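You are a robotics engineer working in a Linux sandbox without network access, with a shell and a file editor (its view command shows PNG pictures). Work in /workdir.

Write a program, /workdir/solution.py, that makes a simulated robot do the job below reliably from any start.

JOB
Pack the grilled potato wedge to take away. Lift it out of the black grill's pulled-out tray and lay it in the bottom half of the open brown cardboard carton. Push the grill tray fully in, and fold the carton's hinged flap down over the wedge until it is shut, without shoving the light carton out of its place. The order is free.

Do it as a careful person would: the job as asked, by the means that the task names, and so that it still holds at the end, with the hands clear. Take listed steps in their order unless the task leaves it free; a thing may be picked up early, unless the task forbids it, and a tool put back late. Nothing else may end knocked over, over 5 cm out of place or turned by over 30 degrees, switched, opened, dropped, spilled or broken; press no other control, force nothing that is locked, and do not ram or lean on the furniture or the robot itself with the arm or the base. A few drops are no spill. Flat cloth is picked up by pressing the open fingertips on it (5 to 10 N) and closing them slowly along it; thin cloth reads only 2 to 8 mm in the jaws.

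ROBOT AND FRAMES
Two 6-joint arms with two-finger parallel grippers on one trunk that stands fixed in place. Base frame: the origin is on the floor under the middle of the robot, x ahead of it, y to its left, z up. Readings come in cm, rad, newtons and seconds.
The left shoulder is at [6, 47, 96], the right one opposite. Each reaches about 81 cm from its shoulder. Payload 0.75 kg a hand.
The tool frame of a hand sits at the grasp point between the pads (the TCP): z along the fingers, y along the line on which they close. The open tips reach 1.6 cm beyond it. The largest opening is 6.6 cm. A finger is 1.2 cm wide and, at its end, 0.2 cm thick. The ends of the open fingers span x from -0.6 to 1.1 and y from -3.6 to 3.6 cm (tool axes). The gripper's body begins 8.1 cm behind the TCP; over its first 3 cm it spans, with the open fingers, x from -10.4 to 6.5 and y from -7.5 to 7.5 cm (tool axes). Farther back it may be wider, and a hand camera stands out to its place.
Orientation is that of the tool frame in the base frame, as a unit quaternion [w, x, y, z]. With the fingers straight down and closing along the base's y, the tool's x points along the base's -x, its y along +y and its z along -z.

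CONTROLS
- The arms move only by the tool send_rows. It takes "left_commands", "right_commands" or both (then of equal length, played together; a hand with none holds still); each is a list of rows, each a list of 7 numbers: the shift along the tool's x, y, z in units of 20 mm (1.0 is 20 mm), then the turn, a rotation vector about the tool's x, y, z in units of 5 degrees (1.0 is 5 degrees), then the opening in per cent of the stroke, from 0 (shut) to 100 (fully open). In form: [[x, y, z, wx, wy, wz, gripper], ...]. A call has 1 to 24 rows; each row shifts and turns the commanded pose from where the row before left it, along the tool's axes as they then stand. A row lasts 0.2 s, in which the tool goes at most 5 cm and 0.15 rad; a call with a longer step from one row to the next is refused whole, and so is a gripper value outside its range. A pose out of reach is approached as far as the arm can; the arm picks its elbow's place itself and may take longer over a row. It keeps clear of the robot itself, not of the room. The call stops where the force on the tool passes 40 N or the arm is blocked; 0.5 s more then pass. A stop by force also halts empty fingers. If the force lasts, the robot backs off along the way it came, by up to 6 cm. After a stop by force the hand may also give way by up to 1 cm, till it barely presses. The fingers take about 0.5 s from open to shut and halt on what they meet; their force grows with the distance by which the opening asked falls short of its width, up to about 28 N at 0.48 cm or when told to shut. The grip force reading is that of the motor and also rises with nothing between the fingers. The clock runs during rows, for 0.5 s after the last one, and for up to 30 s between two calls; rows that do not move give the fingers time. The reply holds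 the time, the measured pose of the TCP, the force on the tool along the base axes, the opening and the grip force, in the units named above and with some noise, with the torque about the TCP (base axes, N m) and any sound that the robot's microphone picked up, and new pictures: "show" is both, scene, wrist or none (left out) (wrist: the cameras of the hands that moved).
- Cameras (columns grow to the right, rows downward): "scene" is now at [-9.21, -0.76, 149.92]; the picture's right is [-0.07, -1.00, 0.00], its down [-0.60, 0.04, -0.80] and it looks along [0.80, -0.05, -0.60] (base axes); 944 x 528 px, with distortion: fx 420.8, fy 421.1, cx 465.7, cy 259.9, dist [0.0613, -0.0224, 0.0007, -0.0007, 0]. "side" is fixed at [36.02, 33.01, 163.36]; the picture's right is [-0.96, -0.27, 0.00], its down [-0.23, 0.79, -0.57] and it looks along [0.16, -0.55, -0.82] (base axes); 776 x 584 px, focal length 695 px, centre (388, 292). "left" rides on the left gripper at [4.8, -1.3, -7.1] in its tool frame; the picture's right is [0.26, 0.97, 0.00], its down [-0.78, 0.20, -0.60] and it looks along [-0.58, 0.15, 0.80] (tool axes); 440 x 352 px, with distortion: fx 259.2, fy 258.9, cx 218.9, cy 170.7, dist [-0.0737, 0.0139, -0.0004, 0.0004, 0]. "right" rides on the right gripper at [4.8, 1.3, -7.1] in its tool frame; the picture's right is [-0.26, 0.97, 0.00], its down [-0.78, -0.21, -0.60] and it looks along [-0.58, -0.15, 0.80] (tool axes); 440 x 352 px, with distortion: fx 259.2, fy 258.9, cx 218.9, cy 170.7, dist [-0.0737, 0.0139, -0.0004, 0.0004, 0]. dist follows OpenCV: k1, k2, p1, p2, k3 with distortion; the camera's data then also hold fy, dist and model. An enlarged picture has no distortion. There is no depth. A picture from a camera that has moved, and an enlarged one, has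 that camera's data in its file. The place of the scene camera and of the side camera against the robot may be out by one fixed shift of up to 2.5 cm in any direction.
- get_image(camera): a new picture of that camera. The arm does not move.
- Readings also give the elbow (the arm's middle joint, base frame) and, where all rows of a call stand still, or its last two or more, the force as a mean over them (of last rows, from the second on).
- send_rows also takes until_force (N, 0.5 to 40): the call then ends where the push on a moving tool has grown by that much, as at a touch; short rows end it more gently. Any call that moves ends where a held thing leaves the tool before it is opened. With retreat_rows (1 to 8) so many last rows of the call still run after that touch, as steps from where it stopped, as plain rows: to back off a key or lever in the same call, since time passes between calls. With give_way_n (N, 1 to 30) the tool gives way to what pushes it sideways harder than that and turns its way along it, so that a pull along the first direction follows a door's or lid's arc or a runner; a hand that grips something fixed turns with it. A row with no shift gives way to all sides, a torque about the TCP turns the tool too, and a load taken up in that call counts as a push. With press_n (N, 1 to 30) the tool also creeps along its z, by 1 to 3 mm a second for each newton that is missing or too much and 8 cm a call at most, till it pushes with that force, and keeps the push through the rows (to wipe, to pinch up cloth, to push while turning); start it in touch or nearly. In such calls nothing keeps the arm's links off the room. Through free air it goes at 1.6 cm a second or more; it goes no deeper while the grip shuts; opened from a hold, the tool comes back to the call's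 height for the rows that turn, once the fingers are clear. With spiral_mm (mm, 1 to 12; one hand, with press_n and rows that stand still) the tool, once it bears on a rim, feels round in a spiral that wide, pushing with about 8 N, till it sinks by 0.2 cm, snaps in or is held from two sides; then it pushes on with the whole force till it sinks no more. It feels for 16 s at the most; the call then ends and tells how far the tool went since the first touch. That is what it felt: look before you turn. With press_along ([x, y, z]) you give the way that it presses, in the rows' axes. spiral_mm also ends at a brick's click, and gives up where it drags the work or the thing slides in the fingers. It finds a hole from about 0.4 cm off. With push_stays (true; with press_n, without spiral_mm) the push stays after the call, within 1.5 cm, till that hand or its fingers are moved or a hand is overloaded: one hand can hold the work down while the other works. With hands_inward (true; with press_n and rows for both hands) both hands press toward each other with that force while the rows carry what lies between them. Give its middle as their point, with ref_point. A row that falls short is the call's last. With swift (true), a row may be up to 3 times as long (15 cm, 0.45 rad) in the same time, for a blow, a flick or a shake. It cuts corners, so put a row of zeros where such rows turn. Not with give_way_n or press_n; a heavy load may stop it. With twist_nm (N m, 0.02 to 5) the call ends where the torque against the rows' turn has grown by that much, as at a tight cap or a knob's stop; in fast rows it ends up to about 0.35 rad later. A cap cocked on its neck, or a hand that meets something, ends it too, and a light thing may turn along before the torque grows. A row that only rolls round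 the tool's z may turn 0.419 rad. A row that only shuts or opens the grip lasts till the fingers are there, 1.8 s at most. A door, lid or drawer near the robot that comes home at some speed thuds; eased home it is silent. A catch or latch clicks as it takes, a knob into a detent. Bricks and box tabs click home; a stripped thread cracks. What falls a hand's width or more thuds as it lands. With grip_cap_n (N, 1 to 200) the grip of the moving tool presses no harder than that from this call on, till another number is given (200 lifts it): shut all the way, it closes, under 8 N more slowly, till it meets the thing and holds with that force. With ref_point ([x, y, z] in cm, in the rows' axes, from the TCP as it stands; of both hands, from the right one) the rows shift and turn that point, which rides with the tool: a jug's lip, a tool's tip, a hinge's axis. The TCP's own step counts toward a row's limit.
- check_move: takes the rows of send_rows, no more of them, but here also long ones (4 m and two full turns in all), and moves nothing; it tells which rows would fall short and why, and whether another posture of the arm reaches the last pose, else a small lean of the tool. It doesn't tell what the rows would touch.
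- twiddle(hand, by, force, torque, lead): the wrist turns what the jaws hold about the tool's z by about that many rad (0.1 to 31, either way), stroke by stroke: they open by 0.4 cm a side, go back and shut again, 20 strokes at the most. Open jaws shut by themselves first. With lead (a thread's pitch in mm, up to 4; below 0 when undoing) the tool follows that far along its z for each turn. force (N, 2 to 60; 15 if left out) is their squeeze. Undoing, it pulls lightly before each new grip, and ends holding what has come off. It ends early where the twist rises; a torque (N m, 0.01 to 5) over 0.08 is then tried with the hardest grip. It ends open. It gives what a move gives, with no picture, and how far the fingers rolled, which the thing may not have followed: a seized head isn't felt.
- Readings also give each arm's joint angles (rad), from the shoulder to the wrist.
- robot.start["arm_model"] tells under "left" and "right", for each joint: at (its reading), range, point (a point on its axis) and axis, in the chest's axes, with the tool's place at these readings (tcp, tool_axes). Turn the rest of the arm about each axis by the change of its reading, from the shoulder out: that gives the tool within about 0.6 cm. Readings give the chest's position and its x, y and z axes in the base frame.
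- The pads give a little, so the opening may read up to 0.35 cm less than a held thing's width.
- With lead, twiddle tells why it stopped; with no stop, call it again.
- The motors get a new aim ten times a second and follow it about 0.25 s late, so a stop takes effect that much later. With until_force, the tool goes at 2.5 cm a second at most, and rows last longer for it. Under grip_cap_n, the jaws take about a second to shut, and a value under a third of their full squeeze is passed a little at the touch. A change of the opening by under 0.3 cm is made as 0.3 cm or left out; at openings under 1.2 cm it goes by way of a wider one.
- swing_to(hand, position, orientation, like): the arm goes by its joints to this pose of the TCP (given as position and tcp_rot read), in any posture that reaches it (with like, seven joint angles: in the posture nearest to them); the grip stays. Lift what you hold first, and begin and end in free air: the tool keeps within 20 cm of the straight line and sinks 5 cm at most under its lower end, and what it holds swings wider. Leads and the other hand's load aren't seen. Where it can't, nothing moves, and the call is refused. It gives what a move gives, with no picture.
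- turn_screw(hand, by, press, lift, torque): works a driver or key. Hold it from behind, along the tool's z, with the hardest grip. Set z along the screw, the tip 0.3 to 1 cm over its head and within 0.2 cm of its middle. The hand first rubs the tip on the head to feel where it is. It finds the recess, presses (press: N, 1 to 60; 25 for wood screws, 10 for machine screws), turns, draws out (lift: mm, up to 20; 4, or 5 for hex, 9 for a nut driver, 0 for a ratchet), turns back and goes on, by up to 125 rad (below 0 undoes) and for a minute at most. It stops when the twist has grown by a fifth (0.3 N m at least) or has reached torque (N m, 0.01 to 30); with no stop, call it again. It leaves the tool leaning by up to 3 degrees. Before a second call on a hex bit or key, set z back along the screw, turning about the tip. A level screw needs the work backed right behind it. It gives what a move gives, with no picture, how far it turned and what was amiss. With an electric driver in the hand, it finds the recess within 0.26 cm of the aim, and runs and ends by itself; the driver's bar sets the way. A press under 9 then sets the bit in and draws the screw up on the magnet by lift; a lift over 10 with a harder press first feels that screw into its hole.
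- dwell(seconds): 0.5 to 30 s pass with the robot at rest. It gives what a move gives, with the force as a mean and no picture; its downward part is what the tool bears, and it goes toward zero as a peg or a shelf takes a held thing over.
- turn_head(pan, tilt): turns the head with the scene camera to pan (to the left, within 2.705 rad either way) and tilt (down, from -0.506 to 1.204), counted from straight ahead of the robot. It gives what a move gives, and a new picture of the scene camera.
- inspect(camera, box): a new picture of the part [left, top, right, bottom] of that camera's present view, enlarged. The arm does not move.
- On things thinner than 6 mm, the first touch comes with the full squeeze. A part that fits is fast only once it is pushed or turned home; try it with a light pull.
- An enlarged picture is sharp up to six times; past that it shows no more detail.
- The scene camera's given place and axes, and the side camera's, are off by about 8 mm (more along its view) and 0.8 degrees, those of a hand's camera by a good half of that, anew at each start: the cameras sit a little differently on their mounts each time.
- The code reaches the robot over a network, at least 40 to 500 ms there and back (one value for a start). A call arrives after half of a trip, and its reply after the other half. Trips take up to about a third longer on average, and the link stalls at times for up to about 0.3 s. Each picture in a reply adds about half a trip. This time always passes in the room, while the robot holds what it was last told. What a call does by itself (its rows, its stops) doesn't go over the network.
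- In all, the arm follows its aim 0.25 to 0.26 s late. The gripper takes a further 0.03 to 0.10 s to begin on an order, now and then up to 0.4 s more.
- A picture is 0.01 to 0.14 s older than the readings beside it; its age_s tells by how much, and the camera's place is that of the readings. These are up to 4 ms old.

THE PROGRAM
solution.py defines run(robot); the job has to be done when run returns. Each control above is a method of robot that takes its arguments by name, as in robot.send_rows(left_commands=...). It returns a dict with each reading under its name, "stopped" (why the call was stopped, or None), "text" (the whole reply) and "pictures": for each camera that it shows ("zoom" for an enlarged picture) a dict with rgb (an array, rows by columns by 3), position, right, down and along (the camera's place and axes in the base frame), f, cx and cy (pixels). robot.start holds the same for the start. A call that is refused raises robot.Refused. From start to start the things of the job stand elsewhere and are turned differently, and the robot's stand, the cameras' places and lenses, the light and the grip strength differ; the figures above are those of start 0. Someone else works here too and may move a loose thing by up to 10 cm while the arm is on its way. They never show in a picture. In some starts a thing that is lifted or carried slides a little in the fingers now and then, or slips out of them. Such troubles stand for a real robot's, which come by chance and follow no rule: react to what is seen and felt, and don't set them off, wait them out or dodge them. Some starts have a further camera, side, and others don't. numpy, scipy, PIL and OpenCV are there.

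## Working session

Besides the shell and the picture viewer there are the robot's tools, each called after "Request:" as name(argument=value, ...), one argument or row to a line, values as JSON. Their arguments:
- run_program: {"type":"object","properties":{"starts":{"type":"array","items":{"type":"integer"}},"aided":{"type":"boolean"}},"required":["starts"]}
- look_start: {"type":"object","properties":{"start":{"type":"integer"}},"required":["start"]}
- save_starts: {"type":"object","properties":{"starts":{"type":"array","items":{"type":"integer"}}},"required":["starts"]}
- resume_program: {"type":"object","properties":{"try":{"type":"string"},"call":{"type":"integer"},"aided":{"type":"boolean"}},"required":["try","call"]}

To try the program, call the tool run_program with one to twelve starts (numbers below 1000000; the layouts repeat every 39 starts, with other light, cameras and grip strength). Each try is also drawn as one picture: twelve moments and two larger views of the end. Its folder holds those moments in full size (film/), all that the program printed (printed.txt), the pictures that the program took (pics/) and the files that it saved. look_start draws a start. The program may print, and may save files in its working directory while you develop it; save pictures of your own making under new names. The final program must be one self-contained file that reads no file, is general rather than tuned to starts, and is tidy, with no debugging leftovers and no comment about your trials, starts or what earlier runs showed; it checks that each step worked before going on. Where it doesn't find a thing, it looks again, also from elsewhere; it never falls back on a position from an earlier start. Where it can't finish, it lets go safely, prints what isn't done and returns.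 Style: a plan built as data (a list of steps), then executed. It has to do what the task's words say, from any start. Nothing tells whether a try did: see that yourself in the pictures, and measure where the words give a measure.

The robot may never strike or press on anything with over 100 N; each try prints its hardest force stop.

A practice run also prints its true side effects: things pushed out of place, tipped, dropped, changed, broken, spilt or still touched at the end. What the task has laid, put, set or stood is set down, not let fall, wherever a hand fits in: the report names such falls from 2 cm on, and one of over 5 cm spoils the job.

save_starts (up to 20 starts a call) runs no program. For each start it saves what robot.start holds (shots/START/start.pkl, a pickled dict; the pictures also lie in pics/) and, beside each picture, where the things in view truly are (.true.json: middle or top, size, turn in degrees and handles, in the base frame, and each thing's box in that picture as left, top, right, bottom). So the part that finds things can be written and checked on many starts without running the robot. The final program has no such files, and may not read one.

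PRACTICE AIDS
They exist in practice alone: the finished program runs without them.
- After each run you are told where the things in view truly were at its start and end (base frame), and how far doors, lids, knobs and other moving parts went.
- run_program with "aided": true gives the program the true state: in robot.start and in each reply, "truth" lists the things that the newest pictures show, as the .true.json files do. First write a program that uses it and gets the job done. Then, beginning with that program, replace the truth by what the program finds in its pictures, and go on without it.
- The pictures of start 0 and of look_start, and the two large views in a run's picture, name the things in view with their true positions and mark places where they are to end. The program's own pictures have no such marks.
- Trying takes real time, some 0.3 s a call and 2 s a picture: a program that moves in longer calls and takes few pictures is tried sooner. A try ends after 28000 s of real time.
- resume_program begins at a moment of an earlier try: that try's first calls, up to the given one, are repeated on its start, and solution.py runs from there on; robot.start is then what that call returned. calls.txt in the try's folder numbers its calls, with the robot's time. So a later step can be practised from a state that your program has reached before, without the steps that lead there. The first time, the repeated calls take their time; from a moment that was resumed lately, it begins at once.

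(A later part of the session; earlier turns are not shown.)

View /tmp/m.png

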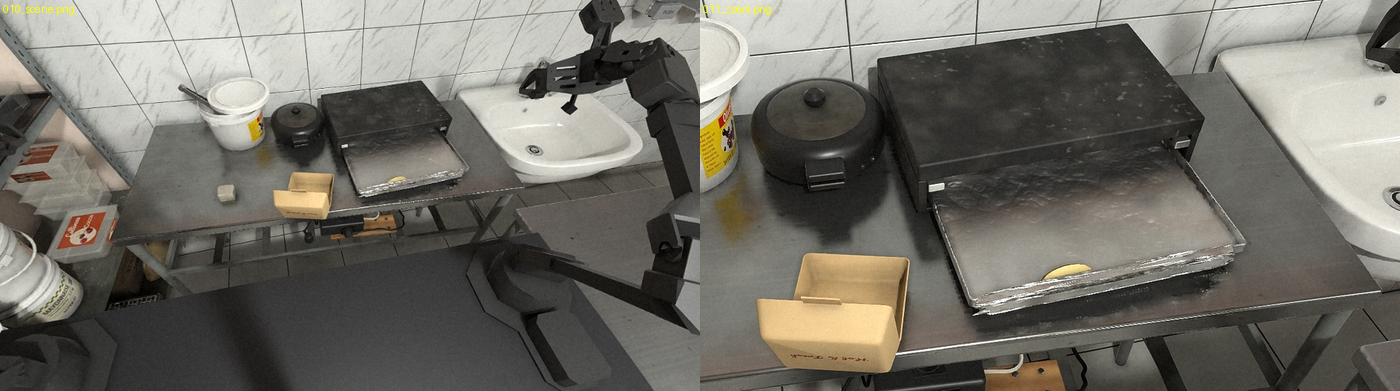

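```bash
cd /workdir && ls && wc -l src/*.py && cat src/a_base.py src/b_vision.py
```

```text
dev
pics
runs
shots
solution.py
src
src_v20
start0
  241 src/a_base.py
  361 src/b_vision.py
  294 src/c_arm.py
  222 src/d_plan.py
  199 src/e_job.py
  293 src/f_run.py
 1610 total
"""Pack a potato wedge: lay it in the carton, push the grill tray in, fold the flap shut.

Lengths are in cm and angles in rad. The world is the base frame as the scene camera sees it; each
arm learns how its own readings differ from that. A hand pose is six numbers: the place of the TCP,
the yaw of the tool's -x, and the lean of the fingers (a horizontal vector as long as the angle).
"""
import itertools
from dataclasses import dataclass, replace
from typing import Callable

import cv2
import numpy as np
from scipy.ndimage import map_coordinates
from scipy.optimize import least_squares
from scipy.spatial.transform import Rotation

X, Y, Z = np.eye(3)
FINGERS_DOWN = np.diag([-1.0, 1.0, -1.0])


class Setback(Exception):
    """A step did not go as planned; the message says what was seen or felt."""


# ---------------------------------------------------------------------------------------- geometry

def turn(vector):
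    """Rotation matrices from rotation vectors."""
    vector = np.asarray(vector, float)
    return Rotation.from_rotvec(vector.reshape(-1, 3)).as_matrix().reshape(vector.shape + (3,))


def about(axis, angle):
    return turn(np.asarray(angle, float)[..., None] * axis)


def wrap(angle):
    return (angle + np.pi) % (2 * np.pi) - np.pi


def heading(yaw):
    return np.stack([np.cos(yaw), np.sin(yaw), np.zeros_like(yaw)], -1)


def bearing(vector):
    return np.arctan2(vector[..., 1], vector[..., 0])


def length(vector):
    return np.linalg.norm(vector, axis=-1)


def choices(*options):
    """Every combination of the options, as one array for each of them."""
    return np.array(list(itertools.product(*options)), float).T


def frames(poses):
    """The tool's axes, as columns, for hand poses."""
    lean = np.stack([poses[..., 5], -poses[..., 4], np.zeros_like(poses[..., 4])], -1)
    return turn(lean) @ about(Z, poses[..., 3]) @ FINGERS_DOWN


def pose_of(place, frame):
    fingers = frame[:, 2]
    across = max(length(fingers[:2]), 1e-9)
    lean = fingers[:2] / across * np.arctan2(across, -fingers[2])
    upright = turn([lean[1], -lean[0], 0]).T @ frame
    return np.r_[place, bearing(-upright[:, 0]), lean]


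def poses_at(place, yaw, pitch, roll, point):
    """Poses that put a point of the tool at a place; pitch leans along the yaw, roll across it."""
    lean = pitch[:, None] * heading(yaw) + roll[:, None] * heading(yaw + np.pi / 2)
    poses = np.c_[np.broadcast_to(place, lean.shape), yaw, lean[:, :2]]
    poses[:, :3] -= (frames(poses) @ point[..., None])[..., 0]
    return poses


def shifted(poses, by):
    by = np.asarray(by, float)
    return poses + np.concatenate([by, np.zeros_like(by)], -1)


def between(start, end, step, swing=0.1):
    """Poses from just after start up to end, at most step and swing apart."""
    gap = end - start
    count = int(max(length(gap[:3]) / step, length(gap[3:]) / swing)) + 1
    return start + np.arange(1, count + 1)[:, None] / count * gap


@dataclass(frozen=True)
class Box:
    """Something to keep the hand away from. The fingers may touch it where their radius is under touch."""
    centre: np.ndarray
    axes: np.ndarray
    half: np.ndarray
    margin: float
    touch: float = 0.0

    @classmethod
    def spanning(cls, origin, axes, low, high, margin, touch=0.0):
        low, high = np.array(low, float), np.array(high, float)
        return cls(origin + axes @ (low + high) / 2, axes, np.abs(high - low) / 2, margin, touch)

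    def distance(self, points):
        excess = np.abs((points - self.centre) @ self.axes) - self.half
        return length(np.maximum(excess, 0)) + np.minimum(excess.max(-1), 0)


# -------------------------------------------------------------------------------------- the things

@dataclass(frozen=True)
class Carton:
    """A clamshell of two tapered halves. Yaw points from the hinge to the front wall."""
    base: np.ndarray
    yaw: float
    flap: float

    FLOOR, RIM, HEIGHT, CORNER = 5.5, 6.5, 3.6, 0.7
    HINGE, FLAP_MIDDLE, FLAP_TOP, FLAP_DEPTH = 6.62, 6.7, 5.65, 3.45
    TAB_HALF, TAB_START, TAB_END = 1.85, 12.9, 14.4
    THICKNESS = 0.25

    @property
    def axes(self):
        return about(Z, self.yaw)

    @property
    def hinge(self):
        return self.base + self.axes @ [-self.HINGE, 0, self.HEIGHT]

    @property
    def flap_axes(self):
        """Columns: away from the hinge, along the hinge, out of the flap's top."""
        return self.axes @ about(Y, -self.flap)

    @property
    def middle(self):
        return (self.base + self.hinge + self.flap_axes @ [self.FLAP_MIDDLE, 0, self.FLAP_DEPTH]) / 2

    @classmethod
    def rounded_square(cls, half, height):
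        arc = heading(np.linspace(0, np.pi / 2, 4)) * cls.CORNER + [half - cls.CORNER, half - cls.CORNER, height]
        return np.concatenate([arc * [a, b, 1] for a in (1, -1) for b in (1, -1)])

    def hulls(self):
        """Corner points of the bottom half, the flap and its tab."""
        bottom = np.r_[self.rounded_square(self.FLOOR, 0), self.rounded_square(self.RIM, self.HEIGHT)]
        flap = np.r_[self.rounded_square(self.RIM, 0), self.rounded_square(self.FLAP_TOP, self.FLAP_DEPTH)]
        tab = choices((self.TAB_START, self.TAB_END), (-self.TAB_HALF, self.TAB_HALF), (0.1, 0.25)).T
        hinge, flap_axes = self.hinge, self.flap_axes
        return [self.base + bottom @ self.axes.T,
                hinge + (flap + self.FLAP_MIDDLE * X) @ flap_axes.T,
                hinge + tab @ flap_axes.T]

    @classmethod
    def walls(cls, origin, axes, lower, upper, height, margin):
        slant = np.arctan2(upper - lower, height)
        half = np.array([0.1, max(lower, upper) - 0.3, np.hypot(upper - lower, height) / 2])
        sides = [axes @ about(Z, quarter * np.pi / 2) for quarter in range(4)]
        return [Box(origin + side @ [(lower + upper) / 2, 0, height / 2], side @ about(Y, slant), half, margin)
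                for side in sides]

    def bottom_boxes(self, margin=1.8):
        return self.walls(self.base, self.axes, self.FLOOR, self.RIM, self.HEIGHT, margin)

    def flap_boxes(self, margin=2.2):
        """The flap's top, its tab and its four walls."""
        axes, top = self.flap_axes, self.FLAP_TOP
        centre = self.hinge + axes[:, 0] * self.FLAP_MIDDLE
        return [Box.spanning(centre, axes, (-top, -top, self.FLAP_DEPTH - 0.2), (top, top, self.FLAP_DEPTH), margin),
                Box.spanning(self.hinge, axes, (self.TAB_START, -self.TAB_HALF, 0),
                             (self.TAB_END, self.TAB_HALF, 0.3), margin),
                *self.walls(centre, axes, self.RIM, top, self.FLAP_DEPTH, margin)]

    def boxes(self):
        return self.bottom_boxes() + self.flap_boxes()

    def adjusted(self, change):
        return Carton(self.base + change[:3], self.yaw + change[3], self.flap + change[4])

    def differs(self, other):
        """How far, roughly, any part lies from the same part of the other."""
        return max(length(a - b).max() for a, b in zip(self.hulls(), other.hulls()))


@dataclass(frozen=True)
class Grill:
    """Front is the foot of the middle of its front face, yaw points inward, out is the tray's travel."""
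    front: np.ndarray
    yaw: float
    out: float = 0.0

    HALF_WIDTH, DEPTH, HEIGHT, SLOT, TABLE_EDGE = 19.8, 24.7, 9.2, 6.2, 20.0
    RUNNER = (0.1, 17.55, 5.0)
    TRAY_HALF, TRAY_FLOOR, TRAY_RIM, TRAY_WALL, TRAY_LIP = 18.0, 2.0, 3.4, 1.7, 2.8

    @property
    def axes(self):
        return about(Z, self.yaw)

    def local(self, point):
        return (point - self.front) @ self.axes

    def at(self, inward, left, up):
        return self.front + self.axes @ [inward, left, up]

    def box(self, low, high, margin, touch=0.0):
        return Box.spanning(self.front, self.axes, low, high, margin, touch)

    def body_boxes(self):
        """The housing round its slot, and the waffle iron and the round pail in a row with it."""
        wide, half = self.HALF_WIDTH, self.TRAY_HALF
        return [self.box((0, -wide, self.SLOT), (self.DEPTH, wide, self.HEIGHT), 1.8),
                self.box((0, half, 0), (self.DEPTH, wide, self.HEIGHT), 1.5),
                self.box((0, -half, 0), (self.DEPTH, -wide, self.HEIGHT), 1.5),
                self.box((1, wide, 0), (self.DEPTH, wide + 21, self.HEIGHT), 1.5),
                *[Box(self.at(20.5, 50.4, 11), about(Z, sixth * np.pi / 3), np.array([9.3, 5.4, 11]), 2.0)
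                  for sixth in range(3)]]

    def tray_boxes(self):
        half, wall, rim = self.TRAY_HALF, -self.out - self.TRAY_WALL, self.TRAY_RIM
        return [self.box((wall, -half, 0), (5, half, self.TRAY_FLOOR), 1.5, touch=1.0),
                self.box((wall, half - 0.4, 0), (0, half + 0.2, rim), 0.8),
                self.box((wall, 0.4 - half, 0), (0, -half - 0.2, rim), 0.8),
                self.box((-self.out - self.TRAY_LIP, -half, 0), (wall + 0.4, half, rim), 0.8)]

    def in_tray(self, point):
        inward, left, _ = self.local(point)
        return -self.out - self.TRAY_WALL < inward < 4 and abs(left) < self.TRAY_HALF


@dataclass(frozen=True)
class Wedge:
    """Foot is the point on its support under its middle; seen is how much of its length showed."""
    foot: np.ndarray
    yaw: float
    seen: float

    LENGTH, HALF_WIDTH, HALF_HEIGHT = 6.8, 0.85, 0.6


# ------------------------------------------------------------------------------------------ vision

TAN = 0.24


class Picture:
    """A picture without distortion or colour cast, with its camera."""

    def __init__(self, data):
        rgb = data["rgb"]
        self.focal = data["f"]
        self.centre = np.array([data["cx"], data["cy"]]) - 0.5
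        self.origin = np.array(data["position"], float)
        self.axes = np.array([data["right"], data["down"], data["along"]], float).T
        if data.get("dist") is not None:
            ideal = np.array([[self.focal, 0, self.centre[0]], [0, self.focal, self.centre[1]], [0, 0, 1]])
            lens = ideal.copy()
            lens[1, 1] = data["fy"]
            rgb = cv2.undistort(rgb, lens, np.array(data["dist"], float), None, ideal)
        self.rgb = rgb
        samples = rgb[::3, ::3].reshape(-1, 3).astype(np.float32)
        samples = samples[(samples.max(1) < 245) & (samples.min(1) > 25)]
        cast = np.log(samples / samples[:, 1:2])
        grey = cast[np.abs(cast[:, 0] - cast[:, 2]) < 0.3]
        gain = np.exp(-np.median(grey, axis=0)) if len(grey) else np.ones(3, np.float32)
        image = cv2.GaussianBlur(rgb * gain, (0, 0), 0.7)
        self.light = image[..., :2].mean(2)
        self.yellow = self.light - image[..., 2]
        self.tan = self.yellow / (self.light + 20)
        self.hidden = np.zeros(rgb.shape[:2], bool)

    def project(self, points):
        local = (points - self.origin) @ self.axes
        return self.centre + self.focal * local[..., :2] / np.maximum(local[..., 2:], 0.5)

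    def cast(self, pixels, height):
        """Where the rays through these pixels meet a level plane."""
        flat = (np.asarray(pixels, float) - self.centre) / self.focal
        rays = np.concatenate([flat, np.ones_like(flat[..., :1])], -1) @ self.axes.T
        return self.origin + rays * (height - self.origin[2]) / np.minimum(rays[..., 2:], -1e-3)

    def scale(self, point):
        """Pixels to a cm at this point."""
        return self.focal / ((point - self.origin) @ self.axes[:, 2])

    def cover(self, hulls):
        mask = np.zeros(self.hidden.shape, np.uint8)
        for hull in hulls:
            cv2.fillConvexPoly(mask, cv2.convexHull(self.project(hull).round().astype(np.int32)), 1)
        return mask > 0

    def hide(self, hulls):
        """Marks the dark pixels that parts of the robot may account for."""
        self.hidden |= self.cover(hulls) & grown((self.tan < 0.12) & (self.light < 100), 3)


def grown(mask, by):
    return cv2.dilate(np.uint8(mask), np.ones((2 * int(by) + 1,) * 2, np.uint8)) > 0


def sample(image, pixels, outside=np.nan):
    return map_coordinates(image, [pixels[..., 1], pixels[..., 0]], order=1, cval=outside)


def climb(score, start, reaches, count):
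    """Maximises a score of many candidates at once on ever finer grids round the best so far."""
    best = np.array(start, float)
    for stage, reach in enumerate(reaches):
        grid = best + choices(*[np.linspace(-r, r, count if r else 1) for r in reach]).T
        values = score(grid, stage)
        best = grid[values.argmax()]
    return best, values.max()


def finger_offset(picture, half_opening):
    """How far a hand camera sits from its stated place, from the outline of the open fingers.

    The picture's camera is given in the tool frame. Returns the offset and a quality from 0 to 1.
    """
    outline = np.array([[-1.47, 0.38, -2.5], [-0.3, 0, 1.6], [0.9, 0, 1.6], [0.9, 0.2, 1.6], [1.56, 1.65, -1.5]])
    edges = [(side, (outline[[i, i + 1]] + half_opening * Y) * [1, side, 1], count)
             for side in (1, -1) for i, count in ((0, 20), (1, 8), (3, 16))]
    shade = np.log(picture.light + 15)
    blurred = [cv2.GaussianBlur(shade, (0, 0), blur) for blur in (3, 3, 1, 1)]

    def contrast(offsets, stage):
        steps = []
        for side, ends, count in edges:
            start, end = np.moveaxis(picture.project(ends - offsets[:, None]), 1, 0)
            pixels = start[:, None] + np.linspace(0.05, 0.95, count)[:, None] * (end - start)[:, None]
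            outward = side * (end - start)[:, None, ::-1] * [1, -1] / length(end - start)[:, None, None]
            reach = outward * (3 if stage < 2 else 1.2)
            steps.append(sample(blurred[stage], pixels + reach) - sample(blurred[stage], pixels - reach))
        return np.tanh(np.nan_to_num(np.concatenate(steps, 1)) / 0.3).mean(1)

    return climb(contrast, np.zeros(3), [[reach] * 3 for reach in (1.5, 0.4, 0.2, 0.06)], 11)


def silhouette(pixel_sets, spacing=4):
    """Points on the outer outline of overlapping convex shapes: two corners, a share and a normal each."""
    orders = [cv2.convexHull(np.float32(pixels), returnPoints=False)[:, 0] for pixels in pixel_sets]
    rings = [np.float32(pixels[order]) for pixels, order in zip(pixel_sets, orders)]
    found, first = [], 0
    for pixels, order, ring in zip(pixel_sets, orders, rings):
        for i, j in zip(order, np.roll(order, -1)):
            edge = pixels[j] - pixels[i]
            count = min(round(length(edge) / spacing), 150)
            normal = edge[::-1] * [1, -1] / max(length(edge), 1e-9)
            normal *= np.sign(normal @ (pixels[i] - pixels.mean(0)))
            for share in (np.arange(count) + 0.5) / max(count, 1):
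                point = tuple(map(float, pixels[i] + share * edge))
                if all(cv2.pointPolygonTest(other, point, True) < -2 for other in rings if other is not ring):
                    found.append((first + i, first + j, share, *normal))
        first += len(pixels)
    found = np.array(found).reshape(-1, 5)
    return found[:, 0].astype(int), found[:, 1].astype(int), found[:, 2:3], found[:, 3:]


def tan_edges(picture, pixels, normals, reach):
    """The edge of something tan that lies nearest along each normal, and a weight for it."""
    steps = np.arange(-reach - 3, reach + 3.01, 0.5)
    lines = pixels[:, None] + steps[:, None] * normals[:, None]
    tan, yellow, steps = sample(picture.tan, lines), sample(picture.yellow, lines), steps[6:-6]
    drop = np.nan_to_num(yellow[:, 4:-8] - yellow[:, 8:-4])
    inside, outside = np.nan_to_num(tan[:, :-12]), np.nan_to_num(tan[:, 12:], nan=9)
    visible = sample(np.float32(picture.hidden), lines[:, 6:-6], 1) < 0.5
    merit = drop * ((inside > TAN) & (outside < inside + 0.03) & visible)
    merit *= np.clip((inside - outside) / 0.12, 0.05, 1) * np.exp(-0.7 * (steps / reach) ** 2)
    rows, best = np.arange(len(pixels)), merit.argmax(1)
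    near = np.clip(best[:, None] + np.arange(-3, 4), 0, len(steps) - 1)
    peak = np.maximum(drop[rows[:, None], near] - 0.5 * drop[rows, best][:, None], 0) + 1e-9
    shift = (peak * steps[near]).sum(1) / peak.sum(1)
    strength = merit[rows, best]
    return pixels + shift[:, None] * normals, np.clip(strength / 15, 0, 1) * (strength > 3)


@dataclass(frozen=True)
class CartonFit:
    """The carton as a picture shows it; twist is the error in the camera's turn."""
    carton: Carton
    twist: np.ndarray
    matched: float
    overlap: float

    @property
    def good(self):
        return self.matched > 0.4 and self.overlap > 0.8

    @property
    def merit(self):
        return self.matched + 2 * self.overlap


def twisted_hulls(carton, twist, pivot):
    return [pivot + (hull - pivot) @ turn(twist) for hull in carton.hulls()]


def fit_carton(picture, prior, start, spread, pivot):
    """Aligns the carton's outline with the picture.

    Start and spread hold eight numbers: the change in place, yaw and flap, and the camera's twist.
    """
    def corners(change):
        return [picture.project(hull) for hull in twisted_hulls(prior.adjusted(change), change[5:], pivot)]

    change, spread = np.array(start, float), np.array(spread, float)
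    weights = np.zeros(1)
    for reach in (18, 12, 7, 4, 2.5, 2):
        i, j, share, normals = silhouette(corners(change))
        if len(share) < 20:
            break

        def outline(change):
            pixels = np.concatenate(corners(change))
            return pixels[i] * (1 - share) + pixels[j] * share

        edges, weights = tan_edges(picture, outline(change), normals, reach)
        change = least_squares(
            lambda change: np.r_[((outline(change) - edges) * normals).sum(1) * weights, 1.5 * change / spread],
            change, loss="soft_l1", f_scale=max(0.5, reach / 6), x_scale=spread, max_nfev=8).x
    carton = prior.adjusted(change)
    model = picture.cover(twisted_hulls(carton, change[5:], pivot))
    tan, visible = picture.tan > TAN, grown(model, np.clip(1.5 * picture.scale(carton.base), 1, 60)) & ~picture.hidden
    overlap = (model & tan & visible).sum() / max(((model | tan) & visible).sum(), 1)
    return CartonFit(carton, change[5:], np.mean(weights > 0.3), overlap)


def slide_to_match(picture, hull_sets, shrink=4):
    """For each shape: how well it covers the tan pixels at its best place, and the shift to there."""
    evidence = np.float32(np.where(picture.tan > TAN, 1, np.where(picture.hidden, 0, -1)))
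    evidence = cv2.resize(evidence, None, fx=1 / shrink, fy=1 / shrink, interpolation=cv2.INTER_AREA)
    border = max(evidence.shape) // 3
    evidence = np.pad(evidence, border, constant_values=-0.1)
    results = []
    for hulls in hull_sets:
        shape = cv2.resize(np.float32(picture.cover(hulls)), None, fx=1 / shrink, fy=1 / shrink,
                           interpolation=cv2.INTER_AREA)
        _, merit, _, corner = cv2.minMaxLoc(cv2.matchTemplate(evidence, shape, cv2.TM_CCORR))
        results.append((merit, (np.array(corner) - border) * shrink))
    return results


def search_carton(picture, base, flaps, height_spread):
    """The best fit of a carton that is turned any way and stands near base."""
    guesses = [Carton(base, yaw, flap) for yaw in np.radians(np.arange(0, 360, 10)) for flap in flaps]
    matches = slide_to_match(picture, [guess.hulls() for guess in guesses])
    fits, tried = [], []
    for k in np.argsort([-merit for merit, _ in matches]):
        guess = guesses[k]
        if any(abs(wrap(guess.yaw - other.yaw)) < 0.3 and abs(guess.flap - other.flap) < 0.3 for other in tried):
            continue
        tried.append(guess)
        middle = guess.middle
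        moved = picture.cast(picture.project(middle) + matches[k][1], middle[2]) - middle
        spread = [3, 3, height_spread, 0.3, 0.3, 1e-4, 1e-4, 1e-4]
        fits.append(fit_carton(picture, replace(guess, base=base + moved), np.zeros(8), spread, picture.origin))
        if len(fits) == 4:
            break
    return max(fits, key=lambda fit: fit.merit)


def sight_carton(picture, carton, tcp, place_spread):
    """Fits a known carton in a hand's picture, to learn the error in the hand's place and turn."""
    spins = [picture.axes[:, 2] * angle for angle in np.linspace(-0.2, 0.2, 7)]
    matches = slide_to_match(picture, [twisted_hulls(carton, spin, tcp) for spin in spins], shrink=2)
    fits = []
    for k in np.argsort([-merit for merit, _ in matches])[:2]:
        shift = matches[k][1] / picture.scale(carton.middle)
        start = np.r_[picture.axes[:, :2] @ shift, 0, 0, spins[k]]
        fits.append(fit_carton(picture, carton, start, [place_spread] * 3 + [1e-4, 1e-4] + [0.08] * 3, tcp))
    return max(fits, key=lambda fit: fit.merit)


def patches(mask):
    """The connected patches of a mask, the largest first."""
    count, labels, stats, _ = cv2.connectedComponentsWithStats(np.uint8(mask))
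    order = 1 + np.argsort(-stats[1:count, cv2.CC_STAT_AREA])
    return [labels == k for k in order[:12] if stats[k, cv2.CC_STAT_AREA] >= 15]


def pixels_of(patch):
    return np.argwhere(patch)[:, ::-1]


def grill_probes(reach):
    """Points on the grill in pairs, the first of which looks lighter, with a weight for each pair."""
    wide, deep, top = Grill.HALF_WIDTH, Grill.DEPTH, Grill.HEIGHT
    pairs = []
    for left in np.linspace(-0.9, 0.9, 14) * wide:
        pairs.append(([deep + reach, left, top], [deep - reach, left, top], 0.5))
        pairs += [([0.1, left, top], [0.1 + side * 2 * reach, left, top], 0.7) for side in (1, -1)]
    for inward in np.linspace(0.05, 0.95, 10) * deep:
        pairs.append(([inward, -wide - reach, top], [inward, -wide + reach, top], 1))
    for side, shift, beside in itertools.product((1, -1), (-0.7, 0.7), (Z * (0.8 + reach), Y * (0.6 + reach))):
        runner = np.array(Grill.RUNNER) * [1, side, 1] + shift * Y
        pairs.append((runner, runner + beside * [1, np.sign(shift), 1], 2))
    lighter, darker, weights = (np.array(column, float) for column in zip(*pairs))
    return lighter, darker, weights / weights.sum()


def locate_grill(picture, table, near=None):
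    """The grill as a dark slab with two light runner ends, and a quality from 0 to 1."""
    shade = np.log(picture.light + 10)

    def placed(points, options):
        feet = np.c_[options[:, :2], np.full(len(options), table)]
        return picture.project(feet[:, None] + points @ about(Z, -options[:, 2]))

    if near is None:
        options = choices(np.arange(30, 80, 1.5), np.arange(-60, 60, 1.5), np.arange(-0.45, 0.46, 0.075)).T
        lighter, darker, _ = grill_probes(1.5)
        edge = (lighter[:, 0] > Grill.DEPTH) | (lighter[:, 1] < -Grill.HALF_WIDTH)
        slab = choices(np.linspace(2, Grill.DEPTH - 2, 4), np.linspace(-17, 17, 6), [Grill.HEIGHT]).T
        soft = cv2.GaussianBlur(shade, (0, 0), 2)
        merit = np.concatenate([
            np.minimum(sample(soft, placed(lighter[edge], part), 0) - sample(soft, placed(darker[edge], part), 9),
                       0.7).mean(1) - 3 * sample(soft, placed(slab, part), 9).std(1)
            for part in np.array_split(options, 16)])
        start = options[merit.argmax()]
    else:
        start = np.r_[near.front[:2], near.yaw]
    scale = picture.scale(np.r_[start[:2], table])
    stages = [(grill_probes(reach), cv2.GaussianBlur(shade, (0, 0), reach * scale / 2)) for reach in (1, 0.5, 0.3)]

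    def contrast(options, stage):
        (lighter, darker, weights), image = stages[stage]
        step = sample(image, placed(lighter, options)) - sample(image, placed(darker, options))
        return np.tanh(np.nan_to_num(step) / 0.3) @ weights

    (x, y, yaw), quality = climb(contrast, start, [(3, 3, 0.12), (0.9, 0.9, 0.035), (0.4, 0.4, 0.015)], 11)
    return Grill(np.array([x, y, table]), yaw), quality


def tray_travel(picture, grill):
    """How far the tray is out, from the glints on its front rim, and how clearly they stand out."""
    travels = np.arange(-2.5, 21, 0.1)
    travel, left = choices(travels, np.linspace(-15, 15, 61))
    points = grill.front + np.c_[-travel - Grill.TRAY_LIP, left, 0 * left + Grill.TRAY_RIM] @ grill.axes.T
    pixels = picture.project(points)
    strip = sample(np.log(picture.light + 10), pixels).reshape(len(travels), -1)
    clear = sample(np.float32(picture.hidden | (picture.tan > TAN)), pixels, 1).reshape(strip.shape) < 0.5
    ripple = np.nan_to_num(np.abs(strip[2:] - strip[:-2])) * clear[1:-1]
    profile = np.convolve(ripple.sum(1) / np.maximum(clear[1:-1].sum(1), 20), np.hanning(31) / 15, "same")
    return travels[1 + profile.argmax()], profile.max()


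def measure_wedge(picture, patch, support):
    """The wedge that this patch shows if it lies on this support, else None.

    What lies off the axis of the patch's thick part is a reflection in the tray's wall.
    """
    weights = cv2.distanceTransform(np.uint8(patch), cv2.DIST_L2, 5)[patch].astype(float) ** 4
    points = picture.cast(pixels_of(patch), support + Wedge.HALF_HEIGHT)[:, :2]
    _, directions = np.linalg.eigh(np.cov(points.T, aweights=weights))
    near = np.abs((points - np.average(points, 0, weights)) @ directions[:, 0]) < 1.4
    if near.mean() < 0.65:
        return None
    points = points[near]
    _, directions = np.linalg.eigh(np.cov(points.T))
    low, high = np.percentile(points @ directions, [0.5, 99.5], axis=0)
    width, span = high - low
    if not (3 < span < 8.6 and width > 0.9 and span > 1.4 * width):
        return None
    middle = directions @ [points.mean(0) @ directions[:, 0], (low[1] + high[1]) / 2]
    yaw = bearing(directions[:, 1])
    along, across = ((points - middle) @ about(Z, yaw)[:2, :2]).T
    return Wedge(np.r_[middle, support], wrap(yaw + np.pi * (np.polyfit(along, across, 2)[0] > 0)), span)


def loose_wedges(picture, carton, grill):
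    """What may be the wedge, in the tray or on the worktop; the likeliest first."""
    near_carton = grown(picture.cover(carton.hulls()), np.clip(0.6 * picture.scale(carton.middle), 1, 20))
    table, floor, found = grill.front[2], grill.front[2] + Grill.TRAY_FLOOR, []
    for patch in patches((picture.tan > 0.21) & ~near_carton):
        yellow, around = np.median(picture.yellow[patch]), picture.yellow[grown(patch, 5) & ~grown(patch, 2)]
        if not 0.25 < np.median(picture.tan[patch]) < 0.45 or np.mean(around > 0.55 * yellow) > 0.35:
            continue
        in_tray = grill.in_tray(picture.cast(pixels_of(patch).mean(0), floor + Wedge.HALF_HEIGHT))
        wedge = measure_wedge(picture, patch, floor if in_tray else table)
        if wedge and (in_tray or yellow > 26 and grill.local(wedge.foot)[0] < 3):
            found.append((yellow * (1.5 if in_tray else 1), wedge))
    return [wedge for _, wedge in sorted(found, key=lambda entry: -entry[0])]


def floor_mark(picture, carton):
    """How clearly something of the wedge's shape is less blue than the carton's floor on both its sides.

    A shadow shifts the hue as well, and so vanishes for one of the mixes.
    """
    blurred = cv2.GaussianBlur(np.float32(picture.rgb), (0, 0), 0.2 * picture.scale(carton.base))
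    red, green, blue = np.moveaxis(np.log(blurred + 4), -1, 0)
    x, y, yaw = choices(*[np.arange(-4.5, 4.6, 0.3)] * 2, np.arange(16) * np.pi / 16)
    spines = np.c_[x, y, 0 * x + Wedge.HALF_HEIGHT][:, None] + np.linspace(-2, 2, 5)[:, None] * heading(yaw)[:, None]
    inside = np.abs(spines[..., :2]).max((1, 2)) < Carton.FLOOR - 0.5
    flanks = np.multiply.outer([-1.7, 0, 1.7], heading(yaw[inside] + np.pi / 2)[:, None])
    pixels = picture.project(carton.base + (spines[inside] + flanks) @ carton.axes.T)
    tints = np.array([sample(blue - green - mix * (green - red), pixels) for mix in (0.5, 0.9, 1.3)])
    contrast = np.nan_to_num(tints[:, ::2] - tints[:, 1:2]).min((0, 1))
    return np.sort(contrast, 1)[:, 1].max()
```

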